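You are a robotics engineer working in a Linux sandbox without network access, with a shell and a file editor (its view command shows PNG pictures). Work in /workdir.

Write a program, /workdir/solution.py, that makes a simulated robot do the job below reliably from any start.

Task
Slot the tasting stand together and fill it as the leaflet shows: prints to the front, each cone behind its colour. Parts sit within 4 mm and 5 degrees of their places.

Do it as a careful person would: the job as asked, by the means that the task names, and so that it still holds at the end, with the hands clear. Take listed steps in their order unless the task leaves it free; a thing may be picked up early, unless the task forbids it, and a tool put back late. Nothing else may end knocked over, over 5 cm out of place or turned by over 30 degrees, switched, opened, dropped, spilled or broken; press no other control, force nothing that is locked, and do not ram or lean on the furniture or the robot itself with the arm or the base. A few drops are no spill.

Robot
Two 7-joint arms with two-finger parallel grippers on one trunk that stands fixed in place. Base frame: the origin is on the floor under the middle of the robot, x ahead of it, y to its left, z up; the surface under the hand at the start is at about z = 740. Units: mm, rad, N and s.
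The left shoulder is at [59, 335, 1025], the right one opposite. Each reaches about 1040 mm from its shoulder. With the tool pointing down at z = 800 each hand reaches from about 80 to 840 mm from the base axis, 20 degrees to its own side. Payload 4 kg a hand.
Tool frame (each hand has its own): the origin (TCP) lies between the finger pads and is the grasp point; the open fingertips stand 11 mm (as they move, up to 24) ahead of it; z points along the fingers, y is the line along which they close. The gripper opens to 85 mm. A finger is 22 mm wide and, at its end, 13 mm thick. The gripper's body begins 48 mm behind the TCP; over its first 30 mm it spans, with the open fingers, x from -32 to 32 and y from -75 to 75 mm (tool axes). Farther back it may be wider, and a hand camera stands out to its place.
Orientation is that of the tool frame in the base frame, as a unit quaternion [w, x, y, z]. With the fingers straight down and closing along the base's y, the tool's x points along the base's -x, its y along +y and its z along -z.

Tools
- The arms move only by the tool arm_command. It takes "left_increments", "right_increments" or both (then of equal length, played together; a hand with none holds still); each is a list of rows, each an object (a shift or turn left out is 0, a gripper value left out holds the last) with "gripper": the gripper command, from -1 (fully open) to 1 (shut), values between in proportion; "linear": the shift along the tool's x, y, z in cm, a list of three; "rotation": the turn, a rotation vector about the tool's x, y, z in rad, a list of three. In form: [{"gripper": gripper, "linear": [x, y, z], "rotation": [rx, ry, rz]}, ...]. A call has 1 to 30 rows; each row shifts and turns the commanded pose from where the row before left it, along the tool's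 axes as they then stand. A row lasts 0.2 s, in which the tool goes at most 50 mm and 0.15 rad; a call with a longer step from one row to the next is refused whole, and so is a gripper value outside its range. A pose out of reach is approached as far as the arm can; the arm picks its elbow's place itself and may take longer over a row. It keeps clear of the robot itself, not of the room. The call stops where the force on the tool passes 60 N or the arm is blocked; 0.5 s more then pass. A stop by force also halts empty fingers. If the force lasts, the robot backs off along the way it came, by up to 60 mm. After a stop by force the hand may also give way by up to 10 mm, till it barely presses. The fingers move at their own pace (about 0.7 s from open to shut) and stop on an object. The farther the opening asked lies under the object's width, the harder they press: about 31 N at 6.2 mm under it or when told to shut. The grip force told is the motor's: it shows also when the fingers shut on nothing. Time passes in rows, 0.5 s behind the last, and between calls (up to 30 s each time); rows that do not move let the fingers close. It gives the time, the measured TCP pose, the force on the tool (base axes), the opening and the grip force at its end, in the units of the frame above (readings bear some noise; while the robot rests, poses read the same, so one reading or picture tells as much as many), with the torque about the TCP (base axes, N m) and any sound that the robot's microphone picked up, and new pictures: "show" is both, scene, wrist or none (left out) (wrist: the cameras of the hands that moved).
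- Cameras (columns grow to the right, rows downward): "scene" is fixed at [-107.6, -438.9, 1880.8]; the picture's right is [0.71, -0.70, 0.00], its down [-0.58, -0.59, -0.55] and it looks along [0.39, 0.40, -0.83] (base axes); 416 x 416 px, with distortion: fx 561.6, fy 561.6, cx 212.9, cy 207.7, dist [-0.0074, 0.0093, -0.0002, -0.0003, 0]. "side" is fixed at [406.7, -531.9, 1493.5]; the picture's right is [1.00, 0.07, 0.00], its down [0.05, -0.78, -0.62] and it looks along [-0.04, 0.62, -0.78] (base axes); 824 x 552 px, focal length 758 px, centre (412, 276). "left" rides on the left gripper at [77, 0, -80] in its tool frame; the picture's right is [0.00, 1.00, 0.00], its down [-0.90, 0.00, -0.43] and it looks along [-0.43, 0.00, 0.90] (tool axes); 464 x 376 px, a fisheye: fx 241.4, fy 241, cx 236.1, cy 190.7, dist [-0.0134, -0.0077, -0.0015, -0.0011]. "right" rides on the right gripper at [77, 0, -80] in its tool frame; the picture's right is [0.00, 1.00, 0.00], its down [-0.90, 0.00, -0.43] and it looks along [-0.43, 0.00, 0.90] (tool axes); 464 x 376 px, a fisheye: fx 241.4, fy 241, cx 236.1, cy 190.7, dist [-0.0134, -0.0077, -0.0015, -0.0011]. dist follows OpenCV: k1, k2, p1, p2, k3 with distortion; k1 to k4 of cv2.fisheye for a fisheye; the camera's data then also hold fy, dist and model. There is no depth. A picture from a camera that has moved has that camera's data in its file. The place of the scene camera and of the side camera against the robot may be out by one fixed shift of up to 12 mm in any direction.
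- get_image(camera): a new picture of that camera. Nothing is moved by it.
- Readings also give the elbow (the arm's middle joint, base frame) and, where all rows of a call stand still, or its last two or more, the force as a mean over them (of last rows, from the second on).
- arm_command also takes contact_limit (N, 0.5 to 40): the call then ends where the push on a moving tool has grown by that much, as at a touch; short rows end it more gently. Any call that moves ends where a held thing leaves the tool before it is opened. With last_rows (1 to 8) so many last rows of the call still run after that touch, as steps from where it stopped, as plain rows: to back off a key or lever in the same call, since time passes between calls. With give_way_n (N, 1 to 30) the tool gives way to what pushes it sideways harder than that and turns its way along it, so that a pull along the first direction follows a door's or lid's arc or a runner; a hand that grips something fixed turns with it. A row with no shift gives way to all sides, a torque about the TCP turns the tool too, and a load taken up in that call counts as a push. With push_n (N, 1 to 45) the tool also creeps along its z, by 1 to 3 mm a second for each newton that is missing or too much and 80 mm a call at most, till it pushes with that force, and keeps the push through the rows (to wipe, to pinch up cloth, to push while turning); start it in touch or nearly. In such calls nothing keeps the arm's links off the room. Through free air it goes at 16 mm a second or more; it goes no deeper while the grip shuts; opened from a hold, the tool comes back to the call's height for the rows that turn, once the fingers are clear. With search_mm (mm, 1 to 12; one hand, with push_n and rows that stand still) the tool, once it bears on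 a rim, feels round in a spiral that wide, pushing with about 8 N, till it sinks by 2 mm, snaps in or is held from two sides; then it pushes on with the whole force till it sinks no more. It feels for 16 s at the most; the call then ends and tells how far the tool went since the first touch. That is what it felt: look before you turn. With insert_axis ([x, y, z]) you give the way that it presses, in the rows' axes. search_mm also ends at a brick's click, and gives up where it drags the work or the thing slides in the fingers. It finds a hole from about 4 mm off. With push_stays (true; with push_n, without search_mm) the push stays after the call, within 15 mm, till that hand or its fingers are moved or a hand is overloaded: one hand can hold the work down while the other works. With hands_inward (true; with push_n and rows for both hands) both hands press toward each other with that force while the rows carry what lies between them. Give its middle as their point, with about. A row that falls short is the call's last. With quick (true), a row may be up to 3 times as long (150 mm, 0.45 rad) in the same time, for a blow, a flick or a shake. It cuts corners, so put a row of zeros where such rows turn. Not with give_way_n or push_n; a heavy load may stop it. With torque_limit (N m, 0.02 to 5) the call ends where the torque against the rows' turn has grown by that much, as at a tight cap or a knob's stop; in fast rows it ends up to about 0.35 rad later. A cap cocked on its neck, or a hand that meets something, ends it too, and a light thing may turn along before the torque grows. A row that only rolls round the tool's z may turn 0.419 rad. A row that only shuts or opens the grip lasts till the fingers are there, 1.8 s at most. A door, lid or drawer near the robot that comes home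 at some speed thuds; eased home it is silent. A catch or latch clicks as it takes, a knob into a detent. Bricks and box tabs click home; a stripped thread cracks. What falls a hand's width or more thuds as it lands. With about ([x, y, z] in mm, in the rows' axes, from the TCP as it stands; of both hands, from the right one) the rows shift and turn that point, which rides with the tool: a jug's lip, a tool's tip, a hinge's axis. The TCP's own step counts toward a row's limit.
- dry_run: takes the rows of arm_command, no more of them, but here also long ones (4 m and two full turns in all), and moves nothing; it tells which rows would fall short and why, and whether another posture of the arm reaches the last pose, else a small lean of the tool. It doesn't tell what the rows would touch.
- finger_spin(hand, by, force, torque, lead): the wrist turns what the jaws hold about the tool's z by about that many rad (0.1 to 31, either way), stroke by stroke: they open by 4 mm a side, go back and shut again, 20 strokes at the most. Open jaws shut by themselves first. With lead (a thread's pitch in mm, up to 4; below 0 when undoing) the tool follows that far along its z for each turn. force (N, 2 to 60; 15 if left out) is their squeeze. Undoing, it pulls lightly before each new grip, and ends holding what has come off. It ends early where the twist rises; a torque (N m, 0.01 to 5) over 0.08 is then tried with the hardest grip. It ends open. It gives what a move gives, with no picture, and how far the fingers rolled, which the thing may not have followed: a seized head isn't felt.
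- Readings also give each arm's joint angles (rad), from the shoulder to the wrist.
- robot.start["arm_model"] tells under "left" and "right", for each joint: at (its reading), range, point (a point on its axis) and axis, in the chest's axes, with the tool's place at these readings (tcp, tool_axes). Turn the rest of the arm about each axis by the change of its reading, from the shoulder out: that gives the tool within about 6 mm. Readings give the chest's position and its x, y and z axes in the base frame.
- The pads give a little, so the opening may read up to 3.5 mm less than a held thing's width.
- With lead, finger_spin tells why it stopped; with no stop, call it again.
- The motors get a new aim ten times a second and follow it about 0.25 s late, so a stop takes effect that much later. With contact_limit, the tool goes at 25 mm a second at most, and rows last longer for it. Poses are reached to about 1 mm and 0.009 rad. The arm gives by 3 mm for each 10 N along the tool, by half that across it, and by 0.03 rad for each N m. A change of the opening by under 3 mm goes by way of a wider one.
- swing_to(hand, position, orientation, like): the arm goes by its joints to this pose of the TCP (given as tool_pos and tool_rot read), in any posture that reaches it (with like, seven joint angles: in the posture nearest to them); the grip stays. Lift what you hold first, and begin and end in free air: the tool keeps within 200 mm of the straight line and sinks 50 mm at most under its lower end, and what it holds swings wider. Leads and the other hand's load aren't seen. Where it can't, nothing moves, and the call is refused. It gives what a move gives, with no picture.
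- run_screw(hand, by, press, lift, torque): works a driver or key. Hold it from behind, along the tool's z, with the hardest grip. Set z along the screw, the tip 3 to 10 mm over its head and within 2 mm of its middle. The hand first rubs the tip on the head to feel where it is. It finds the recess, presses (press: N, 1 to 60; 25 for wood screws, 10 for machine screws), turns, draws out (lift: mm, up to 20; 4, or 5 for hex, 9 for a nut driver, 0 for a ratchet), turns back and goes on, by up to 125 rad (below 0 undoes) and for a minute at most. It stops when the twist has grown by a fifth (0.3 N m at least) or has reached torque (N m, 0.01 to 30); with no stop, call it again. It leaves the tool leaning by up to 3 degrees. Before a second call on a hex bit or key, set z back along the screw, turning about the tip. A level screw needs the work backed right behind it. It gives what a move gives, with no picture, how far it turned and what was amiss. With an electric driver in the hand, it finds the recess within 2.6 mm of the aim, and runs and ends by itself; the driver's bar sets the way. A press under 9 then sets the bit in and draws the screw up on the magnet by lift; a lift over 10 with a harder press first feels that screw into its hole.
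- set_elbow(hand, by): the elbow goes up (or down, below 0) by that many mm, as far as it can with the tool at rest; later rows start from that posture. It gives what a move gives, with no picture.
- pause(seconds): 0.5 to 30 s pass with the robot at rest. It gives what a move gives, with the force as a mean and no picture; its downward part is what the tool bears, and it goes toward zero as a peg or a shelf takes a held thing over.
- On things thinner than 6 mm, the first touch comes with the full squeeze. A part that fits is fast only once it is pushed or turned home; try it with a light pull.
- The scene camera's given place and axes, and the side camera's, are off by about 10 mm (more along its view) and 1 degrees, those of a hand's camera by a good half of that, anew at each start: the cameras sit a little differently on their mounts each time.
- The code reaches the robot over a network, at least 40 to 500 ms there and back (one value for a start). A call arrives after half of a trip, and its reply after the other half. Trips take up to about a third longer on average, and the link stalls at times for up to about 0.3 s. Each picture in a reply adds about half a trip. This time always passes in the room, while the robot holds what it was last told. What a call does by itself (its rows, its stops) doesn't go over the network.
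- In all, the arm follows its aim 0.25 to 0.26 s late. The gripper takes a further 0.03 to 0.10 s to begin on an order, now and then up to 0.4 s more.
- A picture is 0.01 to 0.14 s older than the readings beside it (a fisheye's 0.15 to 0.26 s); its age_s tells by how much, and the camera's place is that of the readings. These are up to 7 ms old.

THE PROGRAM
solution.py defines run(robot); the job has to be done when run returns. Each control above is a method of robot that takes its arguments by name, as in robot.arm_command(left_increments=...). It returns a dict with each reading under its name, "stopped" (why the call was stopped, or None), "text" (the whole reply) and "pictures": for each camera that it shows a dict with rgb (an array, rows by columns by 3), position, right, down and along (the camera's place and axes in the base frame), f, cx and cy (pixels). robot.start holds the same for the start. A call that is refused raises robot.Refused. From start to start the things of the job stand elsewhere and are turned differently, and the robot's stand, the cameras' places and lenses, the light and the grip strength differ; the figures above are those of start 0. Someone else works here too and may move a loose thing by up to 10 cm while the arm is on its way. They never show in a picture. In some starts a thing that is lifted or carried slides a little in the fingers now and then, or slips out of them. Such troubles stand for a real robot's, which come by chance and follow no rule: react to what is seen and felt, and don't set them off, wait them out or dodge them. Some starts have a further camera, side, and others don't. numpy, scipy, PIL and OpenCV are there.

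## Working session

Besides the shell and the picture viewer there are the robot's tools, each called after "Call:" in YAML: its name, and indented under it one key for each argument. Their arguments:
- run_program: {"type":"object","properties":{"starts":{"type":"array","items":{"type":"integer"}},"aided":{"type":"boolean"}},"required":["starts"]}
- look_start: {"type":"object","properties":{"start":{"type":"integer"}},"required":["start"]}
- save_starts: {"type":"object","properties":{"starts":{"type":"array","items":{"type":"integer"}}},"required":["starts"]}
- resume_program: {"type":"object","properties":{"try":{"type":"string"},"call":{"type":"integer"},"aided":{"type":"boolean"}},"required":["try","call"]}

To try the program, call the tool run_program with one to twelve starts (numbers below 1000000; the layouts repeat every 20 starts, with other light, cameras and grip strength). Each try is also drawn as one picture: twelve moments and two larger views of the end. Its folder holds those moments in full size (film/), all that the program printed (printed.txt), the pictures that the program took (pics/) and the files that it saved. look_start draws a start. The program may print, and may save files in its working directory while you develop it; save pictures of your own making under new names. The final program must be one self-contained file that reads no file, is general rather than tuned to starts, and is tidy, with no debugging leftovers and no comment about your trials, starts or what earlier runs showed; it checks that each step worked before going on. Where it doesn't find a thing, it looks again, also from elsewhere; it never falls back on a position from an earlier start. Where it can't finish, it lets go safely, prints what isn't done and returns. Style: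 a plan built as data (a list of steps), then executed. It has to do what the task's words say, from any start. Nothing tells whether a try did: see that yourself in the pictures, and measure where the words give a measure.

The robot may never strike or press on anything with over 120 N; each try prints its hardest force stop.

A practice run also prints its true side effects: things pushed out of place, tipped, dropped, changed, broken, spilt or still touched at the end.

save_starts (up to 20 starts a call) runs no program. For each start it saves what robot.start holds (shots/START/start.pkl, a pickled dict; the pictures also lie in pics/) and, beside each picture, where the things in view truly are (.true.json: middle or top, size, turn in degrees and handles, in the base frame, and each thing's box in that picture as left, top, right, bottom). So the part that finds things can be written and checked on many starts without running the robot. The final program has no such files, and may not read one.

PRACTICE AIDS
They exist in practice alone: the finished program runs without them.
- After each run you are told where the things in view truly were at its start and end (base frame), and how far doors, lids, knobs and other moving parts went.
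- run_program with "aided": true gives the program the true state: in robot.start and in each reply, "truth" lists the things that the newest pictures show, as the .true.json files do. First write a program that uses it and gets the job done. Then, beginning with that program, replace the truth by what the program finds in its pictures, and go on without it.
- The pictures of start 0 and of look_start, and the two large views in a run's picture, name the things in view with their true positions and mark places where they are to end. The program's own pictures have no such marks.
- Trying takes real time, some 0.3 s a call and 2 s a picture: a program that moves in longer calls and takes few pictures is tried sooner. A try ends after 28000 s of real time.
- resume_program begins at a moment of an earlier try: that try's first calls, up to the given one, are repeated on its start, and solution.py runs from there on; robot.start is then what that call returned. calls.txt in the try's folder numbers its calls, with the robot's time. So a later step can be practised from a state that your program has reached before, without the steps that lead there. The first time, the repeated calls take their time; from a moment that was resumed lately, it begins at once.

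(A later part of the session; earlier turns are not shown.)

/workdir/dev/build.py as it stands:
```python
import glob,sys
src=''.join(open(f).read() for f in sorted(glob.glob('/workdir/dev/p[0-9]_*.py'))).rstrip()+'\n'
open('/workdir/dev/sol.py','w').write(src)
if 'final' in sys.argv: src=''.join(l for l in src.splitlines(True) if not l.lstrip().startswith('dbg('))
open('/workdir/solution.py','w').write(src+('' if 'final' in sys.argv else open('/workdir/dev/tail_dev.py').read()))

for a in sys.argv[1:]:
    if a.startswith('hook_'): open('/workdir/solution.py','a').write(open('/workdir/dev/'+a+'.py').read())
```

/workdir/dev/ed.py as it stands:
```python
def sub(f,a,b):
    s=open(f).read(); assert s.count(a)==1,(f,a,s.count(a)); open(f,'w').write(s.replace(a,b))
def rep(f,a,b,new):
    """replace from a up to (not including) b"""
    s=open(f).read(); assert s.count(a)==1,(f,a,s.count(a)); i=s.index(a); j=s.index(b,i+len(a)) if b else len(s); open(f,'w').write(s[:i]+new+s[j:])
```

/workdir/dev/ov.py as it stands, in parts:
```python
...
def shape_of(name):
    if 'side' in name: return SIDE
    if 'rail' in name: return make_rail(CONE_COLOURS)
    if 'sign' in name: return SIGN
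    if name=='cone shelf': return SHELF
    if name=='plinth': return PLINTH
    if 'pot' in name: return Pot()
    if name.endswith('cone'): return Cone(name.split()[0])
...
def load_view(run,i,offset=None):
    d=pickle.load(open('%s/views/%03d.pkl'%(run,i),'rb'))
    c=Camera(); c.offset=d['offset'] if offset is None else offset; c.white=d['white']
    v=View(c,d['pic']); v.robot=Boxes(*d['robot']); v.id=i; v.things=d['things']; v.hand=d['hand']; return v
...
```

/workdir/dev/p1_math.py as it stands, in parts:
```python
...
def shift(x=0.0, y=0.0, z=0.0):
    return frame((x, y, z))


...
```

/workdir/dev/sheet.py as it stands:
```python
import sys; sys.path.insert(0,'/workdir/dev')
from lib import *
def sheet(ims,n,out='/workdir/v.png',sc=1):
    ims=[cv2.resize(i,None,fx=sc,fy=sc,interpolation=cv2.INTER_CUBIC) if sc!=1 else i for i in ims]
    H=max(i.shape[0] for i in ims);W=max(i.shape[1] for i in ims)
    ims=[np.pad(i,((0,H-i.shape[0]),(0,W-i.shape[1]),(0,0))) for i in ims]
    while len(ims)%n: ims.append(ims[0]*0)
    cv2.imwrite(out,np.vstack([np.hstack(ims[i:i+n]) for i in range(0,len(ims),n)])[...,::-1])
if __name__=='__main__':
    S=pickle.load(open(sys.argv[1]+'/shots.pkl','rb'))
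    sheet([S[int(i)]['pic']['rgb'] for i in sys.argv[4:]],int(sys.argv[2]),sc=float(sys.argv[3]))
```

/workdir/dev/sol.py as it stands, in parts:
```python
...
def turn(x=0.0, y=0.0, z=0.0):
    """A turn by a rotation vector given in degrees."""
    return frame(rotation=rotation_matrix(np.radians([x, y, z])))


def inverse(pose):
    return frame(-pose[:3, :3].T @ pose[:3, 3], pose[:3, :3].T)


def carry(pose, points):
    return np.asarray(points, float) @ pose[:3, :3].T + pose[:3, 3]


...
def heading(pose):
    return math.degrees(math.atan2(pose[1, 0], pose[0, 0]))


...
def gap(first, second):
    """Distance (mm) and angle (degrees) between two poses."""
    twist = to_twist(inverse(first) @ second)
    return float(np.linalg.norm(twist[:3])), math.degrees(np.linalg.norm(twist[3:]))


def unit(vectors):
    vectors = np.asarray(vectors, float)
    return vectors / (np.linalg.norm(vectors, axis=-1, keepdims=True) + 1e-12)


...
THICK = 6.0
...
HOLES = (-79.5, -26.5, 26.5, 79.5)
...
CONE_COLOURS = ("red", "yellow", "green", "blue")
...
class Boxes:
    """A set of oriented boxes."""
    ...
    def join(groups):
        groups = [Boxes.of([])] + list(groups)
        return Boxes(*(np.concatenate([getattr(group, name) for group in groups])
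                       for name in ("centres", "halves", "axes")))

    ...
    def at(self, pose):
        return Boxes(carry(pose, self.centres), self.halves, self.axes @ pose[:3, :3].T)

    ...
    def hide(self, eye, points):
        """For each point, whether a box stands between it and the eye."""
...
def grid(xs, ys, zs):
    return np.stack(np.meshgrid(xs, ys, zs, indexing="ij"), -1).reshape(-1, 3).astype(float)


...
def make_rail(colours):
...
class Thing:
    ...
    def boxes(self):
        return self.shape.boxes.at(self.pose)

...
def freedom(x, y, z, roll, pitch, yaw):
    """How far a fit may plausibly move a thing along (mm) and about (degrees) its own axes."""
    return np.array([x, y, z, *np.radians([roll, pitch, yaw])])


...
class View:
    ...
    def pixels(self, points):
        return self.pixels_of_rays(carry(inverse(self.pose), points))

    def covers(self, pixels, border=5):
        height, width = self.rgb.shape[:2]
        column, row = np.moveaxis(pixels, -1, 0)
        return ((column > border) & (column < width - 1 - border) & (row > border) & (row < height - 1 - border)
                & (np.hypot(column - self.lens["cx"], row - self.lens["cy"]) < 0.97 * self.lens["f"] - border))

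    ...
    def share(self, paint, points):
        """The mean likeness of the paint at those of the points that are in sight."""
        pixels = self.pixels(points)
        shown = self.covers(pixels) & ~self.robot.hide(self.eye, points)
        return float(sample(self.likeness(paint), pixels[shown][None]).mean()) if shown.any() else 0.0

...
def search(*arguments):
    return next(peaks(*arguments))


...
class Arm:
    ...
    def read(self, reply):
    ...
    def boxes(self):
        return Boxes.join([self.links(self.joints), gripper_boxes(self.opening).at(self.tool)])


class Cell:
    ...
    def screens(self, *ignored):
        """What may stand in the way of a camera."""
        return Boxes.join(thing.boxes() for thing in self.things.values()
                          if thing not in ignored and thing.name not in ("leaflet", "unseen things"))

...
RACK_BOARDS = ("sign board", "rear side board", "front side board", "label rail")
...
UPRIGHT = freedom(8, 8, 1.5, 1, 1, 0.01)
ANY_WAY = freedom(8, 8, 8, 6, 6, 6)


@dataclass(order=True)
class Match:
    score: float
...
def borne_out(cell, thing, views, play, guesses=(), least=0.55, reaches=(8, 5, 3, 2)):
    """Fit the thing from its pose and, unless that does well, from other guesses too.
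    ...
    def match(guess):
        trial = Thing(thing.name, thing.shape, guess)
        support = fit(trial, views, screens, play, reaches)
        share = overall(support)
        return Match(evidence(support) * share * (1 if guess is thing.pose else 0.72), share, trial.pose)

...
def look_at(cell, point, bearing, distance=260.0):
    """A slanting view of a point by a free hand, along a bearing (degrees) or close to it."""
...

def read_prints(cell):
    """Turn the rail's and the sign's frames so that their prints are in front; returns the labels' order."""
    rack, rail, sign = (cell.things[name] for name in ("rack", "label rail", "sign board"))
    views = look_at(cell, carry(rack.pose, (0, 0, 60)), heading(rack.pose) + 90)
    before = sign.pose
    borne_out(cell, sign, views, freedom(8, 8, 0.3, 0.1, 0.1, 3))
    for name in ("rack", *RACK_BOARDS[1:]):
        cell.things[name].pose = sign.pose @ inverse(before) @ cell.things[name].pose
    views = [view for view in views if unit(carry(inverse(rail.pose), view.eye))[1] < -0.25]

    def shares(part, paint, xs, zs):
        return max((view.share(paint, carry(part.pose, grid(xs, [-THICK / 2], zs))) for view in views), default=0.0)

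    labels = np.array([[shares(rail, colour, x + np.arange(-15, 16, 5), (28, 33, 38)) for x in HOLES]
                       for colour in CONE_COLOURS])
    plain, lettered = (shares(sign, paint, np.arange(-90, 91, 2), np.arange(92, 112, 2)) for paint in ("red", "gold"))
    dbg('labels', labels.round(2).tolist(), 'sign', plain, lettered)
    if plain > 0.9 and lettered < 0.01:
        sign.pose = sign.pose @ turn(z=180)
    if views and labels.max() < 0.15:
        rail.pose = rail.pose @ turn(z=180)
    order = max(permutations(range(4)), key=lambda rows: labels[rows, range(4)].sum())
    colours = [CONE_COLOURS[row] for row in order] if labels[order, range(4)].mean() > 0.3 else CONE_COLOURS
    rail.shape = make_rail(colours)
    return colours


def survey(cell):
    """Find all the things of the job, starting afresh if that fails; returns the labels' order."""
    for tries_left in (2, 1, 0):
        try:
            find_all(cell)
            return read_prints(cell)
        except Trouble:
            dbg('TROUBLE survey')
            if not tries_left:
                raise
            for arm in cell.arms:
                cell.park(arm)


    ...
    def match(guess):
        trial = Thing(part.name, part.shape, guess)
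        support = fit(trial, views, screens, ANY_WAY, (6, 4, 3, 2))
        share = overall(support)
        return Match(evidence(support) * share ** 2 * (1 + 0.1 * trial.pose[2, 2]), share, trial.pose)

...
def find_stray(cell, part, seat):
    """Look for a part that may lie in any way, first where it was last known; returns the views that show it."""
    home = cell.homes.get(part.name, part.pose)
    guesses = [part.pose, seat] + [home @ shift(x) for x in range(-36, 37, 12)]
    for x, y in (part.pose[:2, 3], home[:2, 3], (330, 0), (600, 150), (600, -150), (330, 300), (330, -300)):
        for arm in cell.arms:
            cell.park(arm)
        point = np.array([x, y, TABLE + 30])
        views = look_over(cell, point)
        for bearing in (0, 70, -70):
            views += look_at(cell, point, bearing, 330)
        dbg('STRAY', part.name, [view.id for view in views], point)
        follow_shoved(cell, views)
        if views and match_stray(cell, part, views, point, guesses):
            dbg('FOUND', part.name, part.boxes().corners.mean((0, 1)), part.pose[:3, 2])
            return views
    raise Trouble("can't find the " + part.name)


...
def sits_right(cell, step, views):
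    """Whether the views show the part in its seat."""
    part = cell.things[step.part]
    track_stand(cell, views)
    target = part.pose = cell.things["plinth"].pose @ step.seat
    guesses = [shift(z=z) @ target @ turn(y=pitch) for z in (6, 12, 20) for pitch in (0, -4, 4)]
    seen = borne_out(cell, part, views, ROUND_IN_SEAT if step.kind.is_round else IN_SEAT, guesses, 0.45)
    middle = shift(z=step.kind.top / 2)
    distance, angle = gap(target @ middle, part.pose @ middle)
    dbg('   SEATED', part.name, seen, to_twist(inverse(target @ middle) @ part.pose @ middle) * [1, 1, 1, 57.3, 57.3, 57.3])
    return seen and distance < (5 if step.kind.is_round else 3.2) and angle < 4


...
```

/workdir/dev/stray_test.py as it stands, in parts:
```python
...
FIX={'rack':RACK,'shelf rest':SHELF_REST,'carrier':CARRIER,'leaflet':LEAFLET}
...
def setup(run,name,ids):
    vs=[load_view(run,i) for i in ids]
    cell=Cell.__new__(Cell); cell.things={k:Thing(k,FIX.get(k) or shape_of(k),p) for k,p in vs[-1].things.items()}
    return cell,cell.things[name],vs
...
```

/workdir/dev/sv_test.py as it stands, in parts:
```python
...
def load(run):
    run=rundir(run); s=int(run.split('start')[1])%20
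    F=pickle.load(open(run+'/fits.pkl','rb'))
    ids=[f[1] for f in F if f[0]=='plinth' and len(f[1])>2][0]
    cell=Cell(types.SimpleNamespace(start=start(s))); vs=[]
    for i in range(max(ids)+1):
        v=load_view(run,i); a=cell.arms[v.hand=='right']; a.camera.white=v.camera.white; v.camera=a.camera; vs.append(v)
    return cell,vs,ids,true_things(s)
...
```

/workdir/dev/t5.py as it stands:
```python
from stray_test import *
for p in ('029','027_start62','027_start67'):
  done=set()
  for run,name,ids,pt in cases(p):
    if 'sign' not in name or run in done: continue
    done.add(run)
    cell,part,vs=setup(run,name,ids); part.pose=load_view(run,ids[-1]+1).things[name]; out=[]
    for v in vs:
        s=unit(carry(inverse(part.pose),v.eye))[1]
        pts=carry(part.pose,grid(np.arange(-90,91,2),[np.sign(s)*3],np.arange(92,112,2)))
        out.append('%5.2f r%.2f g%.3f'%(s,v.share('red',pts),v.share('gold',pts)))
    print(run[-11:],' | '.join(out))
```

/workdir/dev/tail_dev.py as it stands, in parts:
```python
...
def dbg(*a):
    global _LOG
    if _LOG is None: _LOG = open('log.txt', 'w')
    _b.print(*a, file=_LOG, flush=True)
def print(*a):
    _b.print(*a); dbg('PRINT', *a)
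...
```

```bash
cd /workdir/dev; export OMP_NUM_THREADS=1; cat ex.sh sm.sh ov.py; python3 t5.py
```

```text
#!/bin/bash
# ex.sh RUN FROM N : log from pattern on, with long runs of fits cut short
sed -n "/$2/,\$p" /workdir/runs/$1*/log.txt | awk '/fit#/{n++; if(n>2) next} /look/{n=0} {print}' | sed -E "s/ T \[[^]]*\]//; s/\{'contact_limit': ([0-9.]+)\}/L\1/; s/arm_c //; s/ q +$//" | cut -c1-${4:-170} | head -$3
#!/bin/bash
# sm.sh PREFIX : troubles and rescues of each run
for d in /workdir/runs/$1*; do echo "== $(basename $d)"; grep -E "^(STEP|FOUND|TROUBLE|PRINT|   rescue|   meet|REFUSED|[A-Za-z]*Error)" $d/log.txt | awk '/^STEP/{s=$0; next} {if(s!=""){printf "[%s] ",substr(s,6); s=""} print}' | sed -E "s/TROUBLE //; s/Trouble\('the .* slipped out of the hand'\)/LOST/; s/FOUND [a-z ]*/F /; s/  +/ /g; s/\[ /[/g" | cut -c1-${2:-130} | awk '{printf "%s%s", (/^\[/?"\n":" | "), $0} END{print ""}'; done
"""overlay: python3 ov.py RUN FIT [views...]  -> v.png (crop round the thing, zoomed)"""
import sys,pickle,glob,time
sys.path.insert(0,'/workdir/dev')
from sol import *
from sheet import sheet
def shape_of(name):
    if 'side' in name: return SIDE
    if 'rail' in name: return make_rail(CONE_COLOURS)
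    if 'sign' in name: return SIGN
    if name=='cone shelf': return SHELF
    if name=='plinth': return PLINTH
    if 'pot' in name: return Pot()
    if name.endswith('cone'): return Cone(name.split()[0])
def rundir(r):
    g=sorted(glob.glob('/workdir/runs/%s*'%r)); return g[0]
def load_view(run,i,offset=None):
    d=pickle.load(open('%s/views/%03d.pkl'%(run,i),'rb'))
    c=Camera(); c.offset=d['offset'] if offset is None else offset; c.white=d['white']
    v=View(c,d['pic']); v.robot=Boxes(*d['robot']); v.id=i; v.things=d['things']; v.hand=d['hand']; return v
def draw(v,items,others,Z=3,crop=True,size=640,pad=25):
    im=cv2.resize(np.clip(v.rgb,0,255).astype(np.uint8),None,fx=Z,fy=Z,interpolation=cv2.INTER_CUBIC)
    allp=[]
    for thing,col in items:
        e=visible_edges(v,thing,others)
        if not len(e[0]): continue
        p=v.pixels(carry(thing.pose,e[0])); allp.append(p)
        for x,y in p: cv2.circle(im,(int((x+.5)*Z*4-2),int((y+.5)*Z*4-2)),5,col,-1,cv2.LINE_AA,2)
    if crop and allp:
        p=np.vstack(allp); a=np.maximum(p.min(0)-pad,0)*Z; b=(p.max(0)+pad)*Z
        im=im[int(a[1]):int(b[1]),int(a[0]):int(b[0])]
    s=size/max(im.shape[:2]); im=cv2.resize(im,None,fx=s,fy=s,interpolation=cv2.INTER_AREA if s<1 else cv2.INTER_CUBIC)
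    out=np.zeros((size,size,3),np.uint8); out[:im.shape[0],:im.shape[1]]=im
    cv2.putText(out,str(v.id),(5,20),0,0.7,(255,0,255),2)
    return out
def save(ims,n=None):
    n=n or min(len(ims),3 if len(ims)!=4 else 2)
    while len(ims)%n: ims.append(np.zeros_like(ims[0]))
    S=np.vstack([np.hstack(ims[i:i+n]) for i in range(0,len(ims),n)])
    cv2.imwrite('/workdir/v.png',S[...,::-1])
if __name__=='__main__':
    run=rundir(sys.argv[1]); F=pickle.load(open(run+'/fits.pkl','rb')); ims=[]
    for spec in sys.argv[2:]:
        if spec[0]=='v':   # a whole view with all things
            v=load_view(run,int(spec[1:])); ims.append(draw(v,[],None,crop=False)); continue
        k,*vs=spec.split(':')
        name,ids,p0,p1,oth,play,offs=F[int(k)]
        for i,off in zip(ids,offs):
            if vs and str(i) not in vs[0].split(','): continue
            v=load_view(run,i,off)
            ims.append(draw(v,[(Thing(name,shape_of(name),p1),(0,255,255))],Boxes(*oth)))
    save(ims)
029_start60  0.15 r0.04 g0.689 |  0.58 r0.39 g0.560 |  0.33 r0.27 g0.669 |  0.05 r0.00 g0.398
029_start61  0.98 r0.73 g0.000 |  0.77 r1.00 g0.000 |  0.73 r1.00 g0.000 |  0.81 r1.00 g0.000
029_start63 -0.97 r0.35 g0.576 | -0.77 r0.37 g0.491 | -0.78 r0.34 g0.577 | -0.80 r0.36 g0.578
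029_start64  0.95 r0.34 g0.610 |  0.66 r0.35 g0.572 |  0.71 r0.35 g0.597 |  0.74 r0.33 g0.624
029_start65  0.18 r0.15 g0.660 |  0.64 r0.40 g0.552 |  0.29 r0.23 g0.708 |  0.15 r0.14 g0.770
029_start66  0.18 r0.51 g0.000 | -0.30 r0.28 g0.655 | -0.05 r0.01 g0.277 |  0.17 r0.18 g0.000
029_start69 -0.24 r0.31 g0.575 | -0.66 r0.45 g0.492 | -0.40 r0.36 g0.584 | -0.19 r0.29 g0.596
029_start70  0.20 r0.20 g0.645 |  0.61 r0.39 g0.572 |  0.07 r0.01 g0.342 |  0.36 r0.30 g0.656
027_start62  0.82 r0.99 g0.000 |  0.60 r1.00 g0.000 |  0.49 r1.00 g0.000 |  0.94 r1.00 g0.000
027_start67 -0.17 r0.09 g0.839 | -0.69 r0.40 g0.512 | -0.16 r0.07 g0.867 | -0.29 r0.29 g0.646
```

```bash
cd /workdir/dev; export OMP_NUM_THREADS=1; cat > t6.py <<'EOF'
from stray_test import *
import collections
# statistics of the lettering patch over all views in which the sign's pose is known
rows=[]
for run in sorted(glob.glob('/workdir/runs/02[257]*')):
    F=pickle.load(open(run+'/fits.pkl','rb'))
    log=open(run+'/log.txt').read()
    if 'STRAY sign' in log: continue
    seen=set()
    for name,ids,p0,p1,oth,play,offs in F[::-1]:
        if name!='sign board': continue
        for i,off in zip(ids,offs):
            if i in seen or i<16: continue
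            seen.add(i)
            v=load_view(run,i,off)
            pose=load_view(run,i+1).things['sign board'] if glob.glob('%s/views/%03d.pkl'%(run,i+1)) else p1
            if gap(pose,p1)[1]>90 : pose=p1@turn(z=180)
            else: pose=p1
            face=unit(carry(inverse(pose),v.eye))[1]
            pts=carry(pose,grid(np.arange(-90,91,2),[np.sign(face)*3],np.arange(92,112,2)))
            keep=~Boxes(*oth).hide(v.eye,pts)&v.covers(v.pixels(pts))&~v.robot.hide(v.eye,pts)
            if abs(face)>0.15 and keep.any():
                rows.append((run[-11:],i,face,keep.mean(),v.share('gold',pts[keep]),v.share('red',pts[keep])))
pickle.dump(rows,open('/tmp/faces.pkl','wb'))
R=np.array([r[2:] for r in rows])
for lo,hi in ((-1,-.5),(-.5,-.25),(-.25,-.15),(.15,.25),(.25,.5),(.5,1)):
    m=(R[:,0]>lo)&(R[:,0]<=hi)
    if m.any(): print(lo,hi,m.sum(),'vis',np.percentile(R[m,1],[0,5,50]),'gold',np.percentile(R[m,2],[0,5,50,95,100]),'red',np.percentile(R[m,3],[0,5,50,95,100]))
for r in rows:
    if (r[2]<-.25 and r[4]<0.3) or (r[2]>.25 and (r[4]>0.05 or r[5]<0.6)): print(r[0],r[1],np.array(r[2:]))
EOF
time python3 t6.py | head -60
```

```text
-1 -0.5 144 vis [0.06 0.26 0.86] gold [0.02 0.28 0.49 0.64 0.73] red [0.19 0.28 0.43 0.69 0.97]
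-0.5 -0.25 38 vis [0.77 0.93 1.  ] gold [0.28 0.32 0.63 0.74 0.77] red [0.13 0.16 0.29 0.63 0.67]
-0.25 -0.15 39 vis [0.6  0.61 0.65] gold [0.52 0.56 0.63 0.89 0.93] red [0.01 0.04 0.3  0.37 0.4 ]
0.15 0.25 3 vis [1. 1. 1.] gold [0. 0. 0. 0. 0.] red [0.86 0.86 0.86 0.99 1.  ]
0.25 0.5 4 vis [1. 1. 1.] gold [0. 0. 0. 0. 0.] red [1. 1. 1. 1. 1.]
0.5 1 9 vis [0.8 0.8 0.9] gold [0. 0. 0. 0. 0.] red [0.99 0.99 1.   1.   1.  ]
022_start45 51 [-0.77  1.    0.25  0.7 ]
022_start45 30 [-0.63  0.06  0.02  0.97]
022_start48 158 [-0.48  1.    0.28  0.67]
022_start48 159 [-0.48  1.    0.29  0.67]
022_start48 32 [-0.54  0.32  0.29  0.69]
022_start51 36 [-0.56  0.22  0.28  0.68]
025_start20 30 [-0.56  0.3   0.3   0.65]
start300011 34 [-0.56  0.16  0.22  0.76]
025_start48 30 [-0.56  0.3   0.24  0.74]
025_start55 30 [-0.57  0.28  0.23  0.73]
025_start59 32 [-0.57  0.35  0.3   0.68]
027_start60 32 [-0.55  0.27  0.29  0.69]
027_start66 30 [-0.57  0.26  0.27  0.71]
027_start69 30 [-0.54  0.44  0.28  0.69]
027_start71 30 [-0.57  0.2   0.23  0.75]
real	0m34.026s
user	0m23.417s
sys	0m6.034s
```

```bash
cd /workdir/dev; sed -n 22,70p p3_vision.py; cat p4_arm.py
```

```text
class View:
    """One picture of a hand's camera."""

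    def __init__(self, camera, picture):
        self.camera, self.lens = camera, picture
        self.rgb = np.asarray(picture["rgb"], np.float32)
        left, _, right = np.linalg.svd(np.stack([picture[key] for key in ("right", "down", "along")], 1))
        self.given = frame(picture["position"], left @ right)
        self.tool = self.given @ inverse(camera.mount)
        self.robot = Boxes.of([])
        self._likeness = {}

    @property
    def pose(self):
        return self.given @ self.camera.offset

    @property
    def eye(self):
        return self.pose[:3, 3]

    def pixels_of_rays(self, rays):
        x, y, z = np.moveaxis(rays, -1, 0)
        radius = np.hypot(x, y) + 1e-9
        angle = np.minimum(np.arctan2(radius, z), 1.4)
        bent = angle * np.polyval([*self.lens["dist"][::-1], 1], angle ** 2) / radius
        return np.stack([self.lens["f"] * bent * x + self.lens["cx"],
                         self.lens["fy"] * bent * y + self.lens["cy"]], -1)

    def pixels(self, points):
        return self.pixels_of_rays(carry(inverse(self.pose), points))

    def covers(self, pixels, border=5):
        height, width = self.rgb.shape[:2]
        column, row = np.moveaxis(pixels, -1, 0)
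        return ((column > border) & (column < width - 1 - border) & (row > border) & (row < height - 1 - border)
                & (np.hypot(column - self.lens["cx"], row - self.lens["cy"]) < 0.97 * self.lens["f"] - border))

    def table_colour(self):
        points = grid(np.arange(250, 600, 8), np.arange(-400, 400, 8), [TABLE])
        pixels = self.pixels(points)
        colours = sample(self.rgb, pixels[self.covers(pixels)][None])[0]
        colours = colours[colours.min(1) > 0.68 * colours.max(1)]
        return np.median(colours[colours.sum(1) >= np.percentile(colours.sum(1), 35)], axis=0)

    def likeness(self, paint):
        """For each pixel, from 0 to 1, how much it looks like the paint."""
        if paint == "cone":
            return np.max([self.likeness(colour) for colour in CONE_COLOURS], axis=0)
        if paint not in self._likeness:
# ---------------------------------------------------------------- the arms

FULL_OPENING = 85.0
LONGEST_REACH = 722.0
ROW_TURN = 0.14
SLIDE = 18.0
HOVER = SLIDE + 8
LOW_THINGS, TALL_THINGS, CEILING = TABLE + 55, TABLE + 140, TABLE + 420
ROBOT = Boxes.of([(-90, 70, -70, 70, TABLE, 1900)] + [(0, 120, y - 60, y + 60, TABLE, 940) for y in (-330, 330)])
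TABLE_TOP = Boxes.of([(-200, 1200, -1200, 1200, TABLE - 100, TABLE)])


class Trouble(Exception):
    """A step didn't work out."""


class Blocked(Trouble):
    """A hand met something on its way."""


class Moved(Trouble):
    """A thing isn't where it was last seen."""

    def __init__(self, name):
        super().__init__("the %s isn't where it was" % name)
        self.name = name


def airspace_floor(height):
    """All the room over the table up to a height."""
    return Boxes.of([(150, 1200, -1200, 1200, TABLE, height)])


def pointing(position, yaw, lean=0.0):
    """A tool pose with the fingers down, leaning by lean towards the heading yaw."""
    return shift(*position) @ turn(z=yaw) @ turn(y=180 - lean)


def finger_reach(opening):
    """How far the fingertips stand ahead of the TCP."""
    return math.sqrt(57.1 ** 2 - (opening / 2 - 4.9) ** 2) - 32.8


def gripper_value(opening):
    return float(np.clip(1 - 2 * opening / FULL_OPENING, -1, 1))


def gripper_boxes(opening):
    half, tip = opening / 2, finger_reach(opening)
    spans = [(-32, 32, -60, 60, -78, -48), (-40, 40, -46, 46, -170, -78), (-58, -28, -22, 22, -127, -82),
             (38, 88, -48, 48, -185, -128), (84, 100, -22, 22, -125, -86)]
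    for side in (-1, 1):
        spans += [(-11, 11, side * half, side * (half + 13), tip - 28, tip),
                  (-14, 14, side * half, side * (half + 32), tip - 58, tip - 28),
                  (-19, 19, side * 8, side * (half + 14), -48, tip - 50),
                  (-18, 18, side * 56, side * 78, -97, -35)]
    return Boxes.join([Boxes.of(spans), Boxes.of([(-17, 17, -17, 17, -36, -2)]).at(MOUNT)])


def between(start, end, yaw=None, step=30.0):
    """Poses along a straight line, turning by yaw about the vertical and by the rest as the tool leans."""
    if yaw is None:
        yaw = swing_angle(start, end)
    rest = rotation_vector(inverse(start) @ turn(z=-yaw) @ end)
    line = end[:3, 3] - start[:3, 3]
    count = max(1, math.ceil(np.linalg.norm(line) / step),
                math.ceil((abs(math.radians(yaw)) + np.linalg.norm(rest)) / ROW_TURN))
    return [frame(start[:3, 3] + share * line, (turn(z=share * yaw) @ start)[:3, :3] @ rotation_matrix(share * rest))
            for share in np.arange(1, count + 1) / count]


def swing_angle(start, end):
    return wrap(math.degrees(math.atan2(end[1, 1], end[0, 1]) - math.atan2(start[1, 1], start[0, 1])))


def rows_through(start, poses):
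    rows = []
    for pose in poses:
        twist = to_twist(inverse(start) @ pose)
        rows.append({"linear": (twist[:3] / 10).tolist(), "rotation": twist[3:].tolist()})
        start = pose
    return rows


class Arm:
    """One arm: its kinematics, its latest readings and what it holds."""

    def __init__(self, name, start):
        model = start["arm_model"][name]
        chest = frame(start["chest position"], np.array(start["chest axes"]).T)
        self.name, self.side = name, 1 if name == "left" else -1
        self.axes = unit(model["axis"]) @ chest[:3, :3].T
        self.points = carry(chest, model["point"])
        self.rest, self.limits = np.array(model["at"]), np.array(model["range"])
        self.rest_tool = chest @ frame(model["tcp"], np.array(model["tool_axes"]).T)
        self.wrist = carry(inverse(self.rest_tool), self.points[5])
        self.camera = Camera()
        self.bias = np.zeros(3)
        self.load = self.kind = self.grip = self.source = None
        self.read(start)
        self.mount_readings = []

    def read(self, reply):
        w, x, y, z = reply[self.name + "_tool_rot"]
        self.reading = np.array(reply[self.name + "_tool_pos"], float)
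        self.tool = frame(self.reading + self.bias, Rotation.from_quat([x, y, z, w]).as_matrix())
        self.joints = np.array(reply[self.name + "_joint angles"], float)
        self.opening = float(reply[self.name + "_grip_width"])
        self.force = np.array(reply[self.name + "_force"], float)
        if self.load:
            self.load.pose = self.tool @ inverse(self.grip)

    def chain(self, joints):
        """The tool's pose, and a point and the axis of each joint."""
        rotation, origin = np.eye(3), np.zeros(3)
        points, axes = np.empty((7, 3)), np.empty((7, 3))
        for index, (point, axis, angle) in enumerate(zip(self.points, self.axes, joints - self.rest)):
            points[index], axes[index] = rotation @ point + origin, rotation @ axis
            rotation = rotation @ rotation_matrix(axis * angle)
            origin = points[index] - rotation @ point
        return frame(origin, rotation) @ self.rest_tool, points, axes

    def follow(self, joints, goal, rounds=3, fixed=None):
        """The joints after the least motion that brings the tool to the goal, or None."""
        for _ in range(rounds + 1):
            tool, points, axes = self.chain(joints)
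            error = np.concatenate([(goal[:3, 3] - tool[:3, 3]) / 300,
                                    cv2.Rodrigues(goal[:3, :3] @ tool[:3, :3].T)[0][:, 0]])
            if np.linalg.norm(error) < 0.004:
                return joints
            jacobian = np.vstack([np.cross(axes, tool[:3, 3] - points).T / 300, axes.T])
            if fixed is not None:
                jacobian[:, fixed] = 0
            step = jacobian.T @ np.linalg.solve(jacobian @ jacobian.T + 1e-4 * np.eye(6), error)
            joints = joints + step / max(1.0, np.abs(step).max() / 0.5)
        return None

    def stretch(self, tool):
        """The distance from the shoulder to the wrist."""
        return float(np.linalg.norm(carry(tool, self.wrist) - self.points[1]))

    def to_limits(self, joints):
        return float(min((joints - self.limits[:, 0]).min(), (self.limits[:, 1] - joints).min()))

    def posture(self, tool):
        """The joints for a tool pose with the elbow straight up, or None."""
        if not 270 < self.stretch(tool) < LONGEST_REACH:
            return None
        towards = carry(tool, self.wrist) - self.points[1]
        joints = np.array([math.atan2(towards[1], towards[0]) * self.axes[0, 2], 0.6, 0, 1.3, 0, 1.2, 0])
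        joints[6] = math.radians(swing_angle(self.chain(joints)[0], tool)) * np.sign(self.chain(joints)[2][6, 2])
        joints = self.follow(joints, tool, 25, fixed=2)
        if joints is None:
            return None
        joints = np.radians(wrap(np.degrees(joints)))
        return joints if self.to_limits(joints) > 0.12 else None

    def links(self, joints):
        tool, points, _ = self.chain(joints)
        return Boxes.join([Boxes.around(points[1], points[3], 50), Boxes.around(points[3], points[5], 48),
                           Boxes.around(points[5], carry(tool, (0, 0, -200)), 44)])

    def boxes(self):
        return Boxes.join([self.links(self.joints), gripper_boxes(self.opening).at(self.tool)])


class Cell:
    """The robot and what it knows of the things around it."""

    def __init__(self, robot):
        self.robot = robot
        self.arms = [Arm(name, robot.start) for name in ("left", "right")]
        self.things = {}
        self.placed = set()
        self.homes = {}  # where the parts waited that have left their places
        self.random = np.random.default_rng(0)
        self.calibrated = False

    def other(self, arm):
        return self.arms[arm is self.arms[0]]

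    def holder(self):
        return next((arm for arm in self.arms if arm.load), None)

    def learn(self, found):
        """Take in things that were found, or their new places."""
        for thing in found:
            self.things.setdefault(thing.name, thing).pose = thing.pose

    def things_but(self, names):
        return [thing for name, thing in self.things.items() if name not in names]

    def obstacles(self, *ignored):
        return Boxes.join([ROBOT, TABLE_TOP]
                          + [thing.boxes() for thing in self.things.values() if thing not in ignored])

    def screens(self, *ignored):
        """What may stand in the way of a camera."""
        return Boxes.join(thing.boxes() for thing in self.things.values()
                          if thing not in ignored and thing.name not in ("leaflet", "unseen things"))

    def call(self, control, **arguments):
        """Use one of the robot's controls, take in its readings and see that what was held still is."""
        try:
            reply = getattr(self.robot, control)(**arguments)
        except self.robot.Refused as refusal:
            raise Trouble("a move was refused (%s)" % refusal) from refusal
        for arm in self.arms:
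            arm.read(reply)
        self.check_loads()
        return reply

    def check_loads(self):
        for arm in self.arms:
            if arm.load and arm.opening < 0.4 * arm.kind.width:
                part, arm.load = arm.load, None
                part.pose = shift(z=TABLE - part.boxes().corners[..., 2].min()) @ part.pose
                raise Trouble("the %s slipped out of the hand" % part.name)

    def look(self, arm):
        """A picture from the hand at rest; the camera's place also tells the small error of the tool's reading."""
        reply = self.call("arm_command", **{arm.name + "_increments": [{}] * 2}, show="wrist")
        picture = reply["pictures"][arm.name]
        if not self.calibrated:
            arm.mount_readings.append(arm.tool[:3, :3].T @ (picture["position"] - arm.reading))
            arm.camera.mount[:3, 3] = np.mean(arm.mount_readings[-4:], axis=0)
        view = View(arm.camera, picture)
        arm.bias = view.tool[:3, 3] - arm.reading
        arm.read(reply)
        if arm.camera.white is None:
            arm.camera.white = view.table_colour()
        view.robot = Boxes.join([gripper_boxes(arm.opening).at(arm.tool), self.other(arm).boxes()])
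        return view

    # ---- moves

    def command(self, arm, rows, **options):
        """Play the rows; returns why they were stopped, or None."""
        for first in range(0, len(rows), 30):
            reply = self.call("arm_command", **{arm.name + "_increments": rows[first:first + 30]}, **options)
            if reply["stopped"]:
                return reply["stopped"]
        return None

    def straight(self, arm, goal, step=30.0, **options):
        return self.command(arm, rows_through(arm.tool, between(arm.tool, goal, step=step)) + [{}, {}], **options)

    def nudge(self, arm, offset, step=5.0, **options):
        """Shift the commanded pose by an offset in base axes."""
        count = max(1, math.ceil(np.linalg.norm(offset) / step))
        row = {"linear": (arm.tool[:3, :3].T @ np.asarray(offset, float) / count / 10).tolist()}
        return self.command(arm, [row] * count + [{}, {}], **options)

    def settle(self, arm, goal, tolerance, point=(0, 0, 0)):
        """Go to a nearby pose, then take out the error left at a point of the tool by small shifts alone."""
        distance, angle = gap(arm.tool, goal)
        stopped = (distance > 3 or angle > 0.5) and self.straight(arm, goal, 8.0, contact_limit=6)
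        for _ in range(4):
            if stopped or np.linalg.norm(arm.force) > 8:
                raise Blocked("the %s hand met something" % arm.name)
            error = carry(goal, point) - carry(arm.tool, point)
            if np.linalg.norm(error[:2]) < tolerance and abs(error[2]) < 3 * tolerance:
                return
            stopped = self.nudge(arm, error, contact_limit=6)

    def set_opening(self, arm, opening):
        self.command(arm, [{"gripper": gripper_value(opening)}, {}])

    def open_safely(self, arm, opening):
        """Set the opening, first taking the hand away if the fingers would have no room."""
        if abs(arm.opening - opening) > 2:
            around = Boxes.join([self.obstacles(), self.other(arm).boxes()])
            if gripper_boxes(opening).at(arm.tool).clearance(around) < 4:
                self.park(arm)
            self.set_opening(arm, opening)

    # ---- routes

    def margins(self, arm, joints, tool, hand, obstacles, rival):
        """How far the hand keeps from the obstacles, the forearm from the things, and both from the other arm."""
        moved, links = hand.at(tool), arm.links(joints)
        return np.array([moved.clearance(obstacles, 10), links[1:].clearance(obstacles[len(ROBOT.centres):], 10),
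                         Boxes.join([moved, links]).clearance(rival, 15)])

    def trace(self, arm, joints, poses, scene, least):
        """The joints at the end of the poses, or None if a limit or an obstacle is in the way."""
        track, spare = [], min(0.03, arm.to_limits(joints) - 0.02)
        for pose in poses:
            joints = arm.follow(joints, pose, 5) if arm.stretch(pose) < LONGEST_REACH + 6 else None
            if joints is None or arm.to_limits(joints) < spare:
                return None
            track.append(joints)
        if all(np.all(self.margins(arm, angles, pose, *scene) >= least) for pose, angles in zip(poses, track)):
            return joints
        return None

    def route(self, arm, goal, floor):
        """The poses of a way up, across over the floor height and down to the goal, or None."""
        start, hand = arm.tool, self.hand_boxes(arm)
        obstacles = self.obstacles(arm.load)
        scene = hand, obstacles, self.other(arm).boxes()
        beneath = Boxes.join([obstacles, airspace_floor(floor)])
        rises = sorted(((up, down) for up in range(0, 271, 30) for down in range(0, 271, 30)), key=sum)
        least = self.margins(arm, arm.joints, start, *scene) - 2
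        least[0] = min(least[0], hand.at(goal).clearance(obstacles) - 2)
        yaw, heads = swing_angle(start, goal), {}
        for up, down in rises:
            first, last = shift(z=up) @ start, shift(z=down) @ goal
            if (arm.stretch(last) > LONGEST_REACH or last[2, 3] > max(CEILING, goal[2, 3])
                    or first[2, 3] > max(CEILING, start[2, 3])
                    or min(hand.at(pose).clearance(beneath) for pose in (first, last)) < 10):
                continue
            if up not in heads:
                head = between(start, first) if up else []
                heads[up] = head, self.trace(arm, arm.joints, head, scene, least)
            head, raised = heads[up]
            if raised is None:
                continue
            for turning in (yaw, yaw - math.copysign(360, yaw)):
                across = between(first, last, turning)
                if any(hand.at(pose).clearance(beneath) < 10 for pose in across[::-3]):
                    break
                arrived = self.trace(arm, raised, across, scene, (8, *least[1:]))
                tail = between(last, goal) if down else []
                if arrived is not None and self.trace(arm, arrived, tail, scene, least) is not None:
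                    return head + across + tail
        return None

    def hand_boxes(self, arm):
        """The hand and its load, with room for the load to slide down between the pads."""
        hand = gripper_boxes(arm.opening)
        if not arm.load:
            return hand
        return Boxes.join([hand] + [arm.load.shape.boxes.at(inverse(arm.grip) @ shift(z=-slide))
                                    for slide in (0, SLIDE)])

    def try_travel(self, arm, goal):
        poses = next(filter(None, (self.route(arm, goal, floor) for floor in (TALL_THINGS, LOW_THINGS))), None)
        if poses is None:
            return False
        if self.command(arm, rows_through(arm.tool, poses) + [{}, {}]):
            raise Blocked("the %s arm didn't get through" % arm.name)
        return gap(arm.tool, goal)[0] < 12

    def travel(self, arm, goal):
        """Go to a pose through free air, if need be with the other arm parked and by way of the own parking place."""
        if self.try_travel(arm, goal):
            return
        other = self.other(arm)
        if not any(self.park(mover) and self.try_travel(arm, goal) for mover in (other, arm, other)):
            raise Trouble("no free way for the %s arm" % arm.name)

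    def park(self, arm):
        """Take the arm out to its own side, high up and with its wrist unwound; tells whether it got there."""
        places = [np.array([x, arm.side * y, 1090.0]) for x, y in ((290, 640), (400, 560), (450, 400))]
        if np.linalg.norm(arm.tool[:3, 3] - places[0]) > 20:
            yaws = [180 + arm.side * 50 + extra for extra in (0, -60, 60, -120, 120)]
            if not any(self.try_travel(arm, pointing(place, yaw)) for place in places for yaw in yaws):
                return False
        self.raise_elbow(arm)
        return True

    def raise_elbow(self, arm):
        joints = arm.posture(arm.tool)
        if joints is not None and abs(arm.joints[2]) > 0.3 and abs(joints[6] - arm.joints[6]) < 2:
            x, y, z, w = Rotation.from_matrix(arm.tool[:3, :3]).as_quat()
            with suppress(self.robot.Refused):
                arm.read(self.robot.swing_to(hand=arm.name, position=arm.reading.tolist(),
                                             orientation=[w, x, y, z], like=joints.tolist()))

    def aim(self, arm, target, distance, yaw, lean):
        """The tool pose from which the camera sees the target a little over the picture's middle."""
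        tool = pointing((0, 0, 0), yaw, lean)
        tool[:3, 3] = np.asarray(target) - carry(tool @ MOUNT, (0, -0.1 * distance, distance))
        return tool

    def is_free(self, arm, tool, margin=15.0):
        joints = arm.posture(tool)
        if joints is None:
            return False
        hand = self.hand_boxes(arm).at(tool)
        return (hand.clearance(self.obstacles(arm.load)) > margin
                and Boxes.join([hand, arm.links(joints)]).clearance(self.other(arm).boxes()) > 25)

    def go_to_any(self, arm, poses, movers):
        """Go to the first of the poses that the arm can get to, parking the movers in turn while there is none."""
        for mover in (*movers, None):
            free = list(islice((tool for tool in poses if self.is_free(arm, tool)), 5))
            if any(self.try_travel(arm, tool) for tool in free):
                return True
            if mover and (free or mover is not arm):
                self.park(mover)
        return False
```

```bash
cd /workdir/dev; export OMP_NUM_THREADS=1; cat > t7.py <<'EOF'
from stray_test import *
rows=[]
P=grid(np.add.outer(HOLES,np.arange(-15,16,5)).ravel(),[0],(28,33,38))
for run in sorted(glob.glob('/workdir/runs/02[57]*')):
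    F=pickle.load(open(run+'/fits.pkl','rb'))
    log=open(run+'/log.txt').read()
    if 'STRAY label' in log: continue
    for i in range(14,200):
        if not glob.glob('%s/views/%03d.pkl'%(run,i+1)): break
        v=load_view(run,i); th=load_view(run,i+1).things
        if 'label rail' not in th: continue
        pose=th['label rail']
        if 'label rail' not in v.things or gap(pose,v.things['label rail'])[0]>3: continue
        oth=Boxes.join([v.robot]+[(FIX.get(k) or shape_of(k)).boxes.at(p) for k,p in v.things.items() if k not in('label rail','leaflet','unseen things')])
        face=unit(carry(inverse(pose),v.eye))[1]
        pts=carry(pose@shift(y=np.sign(face)*3),P)
        keep=~oth.hide(v.eye,pts)&v.covers(v.pixels(pts))
        if abs(face)>0.25 and keep.mean()>0.3:
            rows.append((run[-11:],i,face,keep.mean(),v.share('cone',pts[keep]),v.share('white',pts[keep])))
R=np.array([r[2:] for r in rows])
for lo,hi in ((-1,-.5),(-.5,-.25),(.25,.5),(.5,1)):
    m=(R[:,0]>lo)&(R[:,0]<=hi)
    if m.any(): print(lo,hi,m.sum(),'vis',np.percentile(R[m,1],[0,5,50]),'cone',np.percentile(R[m,2],[0,5,50,95,100]),'white',np.percentile(R[m,3],[0,5,50,95,100]))
for r in rows:
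    if (r[2]<-.25 and r[4]<0.2) or (r[2]>.25 and (r[4]>0.03)): print(r[0],r[1],np.array(r[2:]))
EOF
time python3 t7.py | head -40; grep -n "def heading" -A4 p1_math.py; cat p1_math.py | head -30
```

```text
-1 -0.5 185 vis [0.32 0.5  1.  ] cone [0.95 1.   1.   1.   1.  ] white [0. 0. 0. 0. 0.]
-0.5 -0.25 42 vis [0.5  0.57 1.  ] cone [0.25 0.54 0.97 1.   1.  ] white [0.   0.   0.   0.01 0.03]
0.25 0.5 460 vis [0.31 0.38 0.71] cone [0.   0.   0.   0.   0.02] white [0.   0.   0.   0.26 0.94]
0.5 1 93 vis [0.31 0.33 0.61] cone [0.   0.   0.   0.   0.01] white [0.   0.   0.   0.56 0.99]
56:def heading(pose):
57-    return math.degrees(math.atan2(pose[1, 0], pose[0, 0]))
58-
59-
60-def wrap(degrees):
import math
from contextlib import suppress
from dataclasses import dataclass, field, replace
from functools import cache, cached_property
from itertools import islice, permutations, product

import cv2
import numpy as np
from scipy import ndimage
from scipy.spatial.transform import Rotation

# ---------------------------------------------------------------- frames (4 x 4, mm)


def frame(position=(0, 0, 0), rotation=None):
    result = np.eye(4)
    result[:3, 3] = position
    if rotation is not None:
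        result[:3, :3] = rotation
    return result


def shift(x=0.0, y=0.0, z=0.0):
    return frame((x, y, z))


def rotation_matrix(vector):
    return cv2.Rodrigues(np.asarray(vector, float))[0]


real	1m50.895s
user	1m22.569s
sys	0m13.746s
```

```bash
cd /workdir/dev; export OMP_NUM_THREADS=1; mkdir -p bak/029; cp p[0-9]_*.py bak/029/; python3 - <<'EOF'
from ed import *
rep('p5_survey.py','def read_prints(cell):','def survey(cell):','''def face_front(cell, part, views):
    """Turn a printed board's frame so that its print is in front, if the views show it the other way round."""
    if part.name not in PRINTS:
        return
    (paint, patch), behind = PRINTS[part.name], 0.0
    for view in views:
        face = unit(carry(inverse(part.pose), view.eye))[1]
        points = carry(part.pose @ shift(y=math.copysign(THICK / 2, face)), patch)
        hidden = Boxes.join([view.robot, cell.screens(part)]).hide(view.eye, points)
        points = points[view.covers(view.pixels(points)) & ~hidden]
        if abs(face) > 0.25 and len(points) > 0.3 * len(patch):
            share = view.share(paint, points)
            behind += face * len(points) * ((share > 0.15) - (share < 0.03))
    if behind > 0:
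        dbg('   TURNED', part.name)
        part.pose = part.pose @ turn(z=180)


def read_prints(cell):
    """See which way the rail and the sign face; returns the labels' order."""
    rack, rail, sign = (cell.things[name] for name in ("rack", "label rail", "sign board"))
    views = look_at(cell, carry(rack.pose, (0, 0, 60)), heading(rack.pose) + 90)
    before = sign.pose
    borne_out(cell, sign, views, freedom(8, 8, 0.3, 0.1, 0.1, 3))
    for name in ("rack", *RACK_BOARDS[1:]):
        cell.things[name].pose = sign.pose @ inverse(before) @ cell.things[name].pose
    for part in (rail, sign):
        face_front(cell, part, views)
    views = [view for view in views if unit(carry(inverse(rail.pose), view.eye))[1] < -0.25]
    labels = np.array([[max((view.share(colour, carry(rail.pose @ shift(x, -THICK / 2), LABEL)) for view in views),
                            default=0.0) for x in HOLES] for colour in CONE_COLOURS])
    dbg('labels', labels.round(2).tolist())
    order = max(permutations(range(4)), key=lambda rows: labels[rows, range(4)].sum())
    colours = [CONE_COLOURS[row] for row in order] if labels[order, range(4)].mean() > 0.3 else CONE_COLOURS
    rail.shape = make_rail(colours)
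    return colours


''')
sub('p5_survey.py','''ANY_WAY = freedom(8, 8, 8, 6, 6, 6)
''','''ANY_WAY = freedom(8, 8, 8, 6, 6, 6)
LABEL = grid(np.arange(-15, 16, 5), [0], (28, 33, 38))
PRINTS = {"label rail": ("cone", np.vstack([LABEL + (x, 0, 0) for x in HOLES])),
          "sign board": ("gold", grid(np.arange(-90, 91, 2), [0], np.arange(92, 112, 2)))}
''')
sub('p5_survey.py','''            dbg('FOUND', part.name''','''            face_front(cell, part, views)
            dbg('FOUND', part.name''')
sub('p7_hands.py','''    middle = shift(z=step.kind.top / 2)
''','''    face_front(cell, part, views)
    middle = shift(z=step.kind.top / 2)
''')
EOF
python3 build.py; cat tail_dev.py | head -80
cat > t8.py <<'EOF'
from stray_test import *
import sol
# face_front on the views of read_prints and of every sits_right of the rail and the sign; must never turn in normal runs
n=bad=0; und=0
for run in sorted(glob.glob('/workdir/runs/02[257]*')):
    F=pickle.load(open(run+'/fits.pkl','rb'))
    log=open(run+'/log.txt').read()
    if 'STRAY label' in log or 'STRAY sign' in log: continue
    last=None; lines=log.splitlines(); jobs=[]
    for l in lines:
        m=re.search(r'fit#(\d+)',l)
        if m: last=int(m[1])
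        if l.startswith('labels'): jobs+=[('rack',nm,F[last][1]) for nm in('label rail','sign board')]
        m=re.match(r'   SEATED (label rail|sign board)',l)
        if m: jobs.append(('seat',m[1],F[last][1]))
    out=[]
    for where,name,ids in jobs:
        cell,part,vs=setup(run,name,ids)
        nxt='%s/views/%03d.pkl'%(run,max(ids)+1)
        if glob.glob(nxt):
            for k,p in load_view(run,max(ids)+1).things.items():
                if k in cell.things: cell.things[k].pose=p
        p=part.pose; face_front(cell,part,vs); a=part.pose is not p
        q=part.pose=p@turn(z=180); face_front(cell,part,vs); b=part.pose is not q
        out.append(where[0]+name[0]+('!TURN' if a else '+' if b else '?'))
    print(run[-11:],' '.join(out))
EOF
python3 t8.py
```

```text
# ==== development hooks
import time, pickle as _pk, builtins as _b, traceback as _tb, os as _os
np.set_printoptions(suppress=True, precision=2, linewidth=200)
_LOG = None; _N = [0]; _CELL = [None]; _T0 = [time.time()]
def dbg(*a):
    global _LOG
    if _LOG is None: _LOG = open('log.txt', 'w')
    _b.print(*a, file=_LOG, flush=True)
def print(*a):
    _b.print(*a); dbg('PRINT', *a)
def _ps(p): return '[%.1f %.1f %.1f|%.1f t%.1f]' % (*p[:3, 3], heading(p), math.degrees(math.acos(min(1, abs(p[2, 2])))))
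_look = Cell.look
def _look2(self, arm):
    v = _look(self, arm); v.id = _N[0]; _N[0] += 1; _CELL[0] = self
    _os.makedirs('views', exist_ok=True)
    _pk.dump(dict(pic=v.lens, hand=arm.name, robot=(v.robot.centres, v.robot.halves, v.robot.axes), offset=arm.camera.offset, white=arm.camera.white,
                  things={k: t.pose for k, t in self.things.items()}), open('views/%03d.pkl' % v.id, 'wb'))
    dbg('look', v.id, arm.name, _ps(arm.tool)); return v
Cell.look = _look2
_fit = fit; _F = []
def fit(thing, views, others, play, *a, **k):
    p0 = thing.pose; s = _fit(thing, views, others, play, *a, **k)
    d = to_twist(inverse(p0) @ thing.pose); d[3:] = np.degrees(d[3:])
    dbg('  fit#%d' % len(_F), thing.name, [v.id for v in views], _ps(thing.pose), 'd', d.round(1), ' '.join('%.2f/%d' % x for x in s))
    _F.append((thing.name, [v.id for v in views], p0, thing.pose, (others.centres, others.halves, others.axes), play, [v.camera.offset for v in views]))
    _pk.dump(_F, open('fits.pkl', 'wb')); return s
_search = search
def search(views, marks, *a, **k):
    if len(a) > 3: return _search(views, marks, *a)
    t = time.process_time(); r = _search(views, marks, *a, **k); dbg('  search', marks[0][1], '%.2f' % r[0], _ps(r[1]), '%.1fs' % (time.process_time() - t)); return r
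class _Proxy:
    def __init__(s, r): s._r = r; s.start = r.start; s.Refused = r.Refused; s.n = 0
    def __getattr__(s, name):
        def call(**k):
            s.n += 1
            try: r = getattr(s._r, name)(**k)
            except s.Refused as e: dbg('REFUSED', name, e); raise
            if name not in ('get_image', 'dry_run'):
                h = k.get('hand') or ('left' if 'left_increments' in k else 'right')
                rows = k.get(h + '_increments', [])
                extra = [l for l in r['text'].split('\n') if not l.startswith(('left_', 'right_', 'time_s', 'chest', 'left joints', 'right joints'))]
                dbg('#%d %.0fs' % (s.n, r['time_s']), name[:5], h[0], len(rows), {a: b for a, b in k.items() if a in ('contact_limit', 'push_n', 'search_mm')} or '', r[h + '_tool_pos'], 'F', r[h + '_force'], 'T', r[h + '_torque'], 'w', r[h + '_grip_width'], r[h + '_grasp_force'],
                    'q', np.round(r[h + '_joint angles'], 1).tolist() if len(rows) > 8 or name != 'arm_command' else '', ' | '.join(extra).replace('the force on the tool changed by as much as was asked; the commanded pose now lies on the row\'s line, as far along as the tool got', 'touch')[:260])
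            return r
        return call
_run = run
def run(robot):
    try: _run(_Proxy(robot))
    except Exception: dbg(_tb.format_exc()); raise
    finally:
        c = _CELL[0]
        if c:
            for k, t in c.things.items(): dbg('END', k, _ps(t.pose))
            for a in c.arms: dbg('END mount', a.name, to_twist(a.camera.offset) * [1, 1, 1, 1e3, 1e3, 1e3], a.camera.white)
        dbg('END real %.0fs cpu %.0fs' % (time.time() - _T0[0], time.process_time()))
022_start40 rl+ rs+ sl+ ss+ sl? ss+
022_start41 rl+ rs+ sl+ ss+ sl+ ss+
022_start42 rl+ rs+ sl+ ss+ sl+ ss?
022_start43 rl+ rs+ sl+ ss+ sl+ ss+
022_start44 rl+ rs+ sl+ ss+ sl+ ss+
022_start45 rl+ rs+ sl+ ss+ sl? ss+
022_start46 rl+ rs+ sl+ ss+ sl? ss+
022_start47 rl+ rs+ sl+ ss+ sl? ss+
022_start48 rl+ rs+ sl+ ss+ sl? ss+
022_start49 rl+ rs+ sl+ ss+ sl+ ss+
022_start50 rl+ rs+ sl+ ss+ sl+ ss+
022_start51 rl+ rs+ sl+ ss+ sl? ss+
025_start20 rl+ rs+ sl+ ss+ sl? sl+ ss+
start300011 rl+ rs+ sl+ ss+ sl? ss+
025_start48 rl+ rs+ sl+ ss+ sl+ ss+
25_start482 rl+ rs+ sl+ ss+ sl+ ss?
025_start52 rl+ rs+ sl+ ss+ sl+ ss+
025_start53 rl+ rs+ sl+ ss+ sl? ss+
025_start54 rl+ rs+ sl+ ss+ sl? ss+
025_start55 rl+ rs+ sl+ ss+ sl+ ss+
025_start56 rl+ rs+ sl+ ss+ sl+ ss+
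025_start57 rl+ rs+ sl+ ss+ sl+ ss+
025_start58 rl+ rs+ sl+ ss+ sl+ ss+
025_start59 rl+ rs+ sl+ ss+ sl? ss+
027_start60 rl+ rs+ sl+ ss+ sl? sl+ ss+
027_start61 rl+ rs+ sl+ ss+ sl+ ss+
027_start63 rl+ rs+ sl+ ss+ sl+ ss+
027_start64 rl+ rs+ sl+ ss+ sl+ ss+
027_start65 rl+ rs+ sl+ ss+ sl? ss+
027_start66 rl+ rs+ sl+ ss+ sl? ss+
027_start69 rl+ rs+ sl+ ss+ sl+ ss+
027_start70 rl+ rs+ sl+ ss+ sl+ ss+
027_start71 rl+ rs+ sl+ ss+ sl? ss+
```

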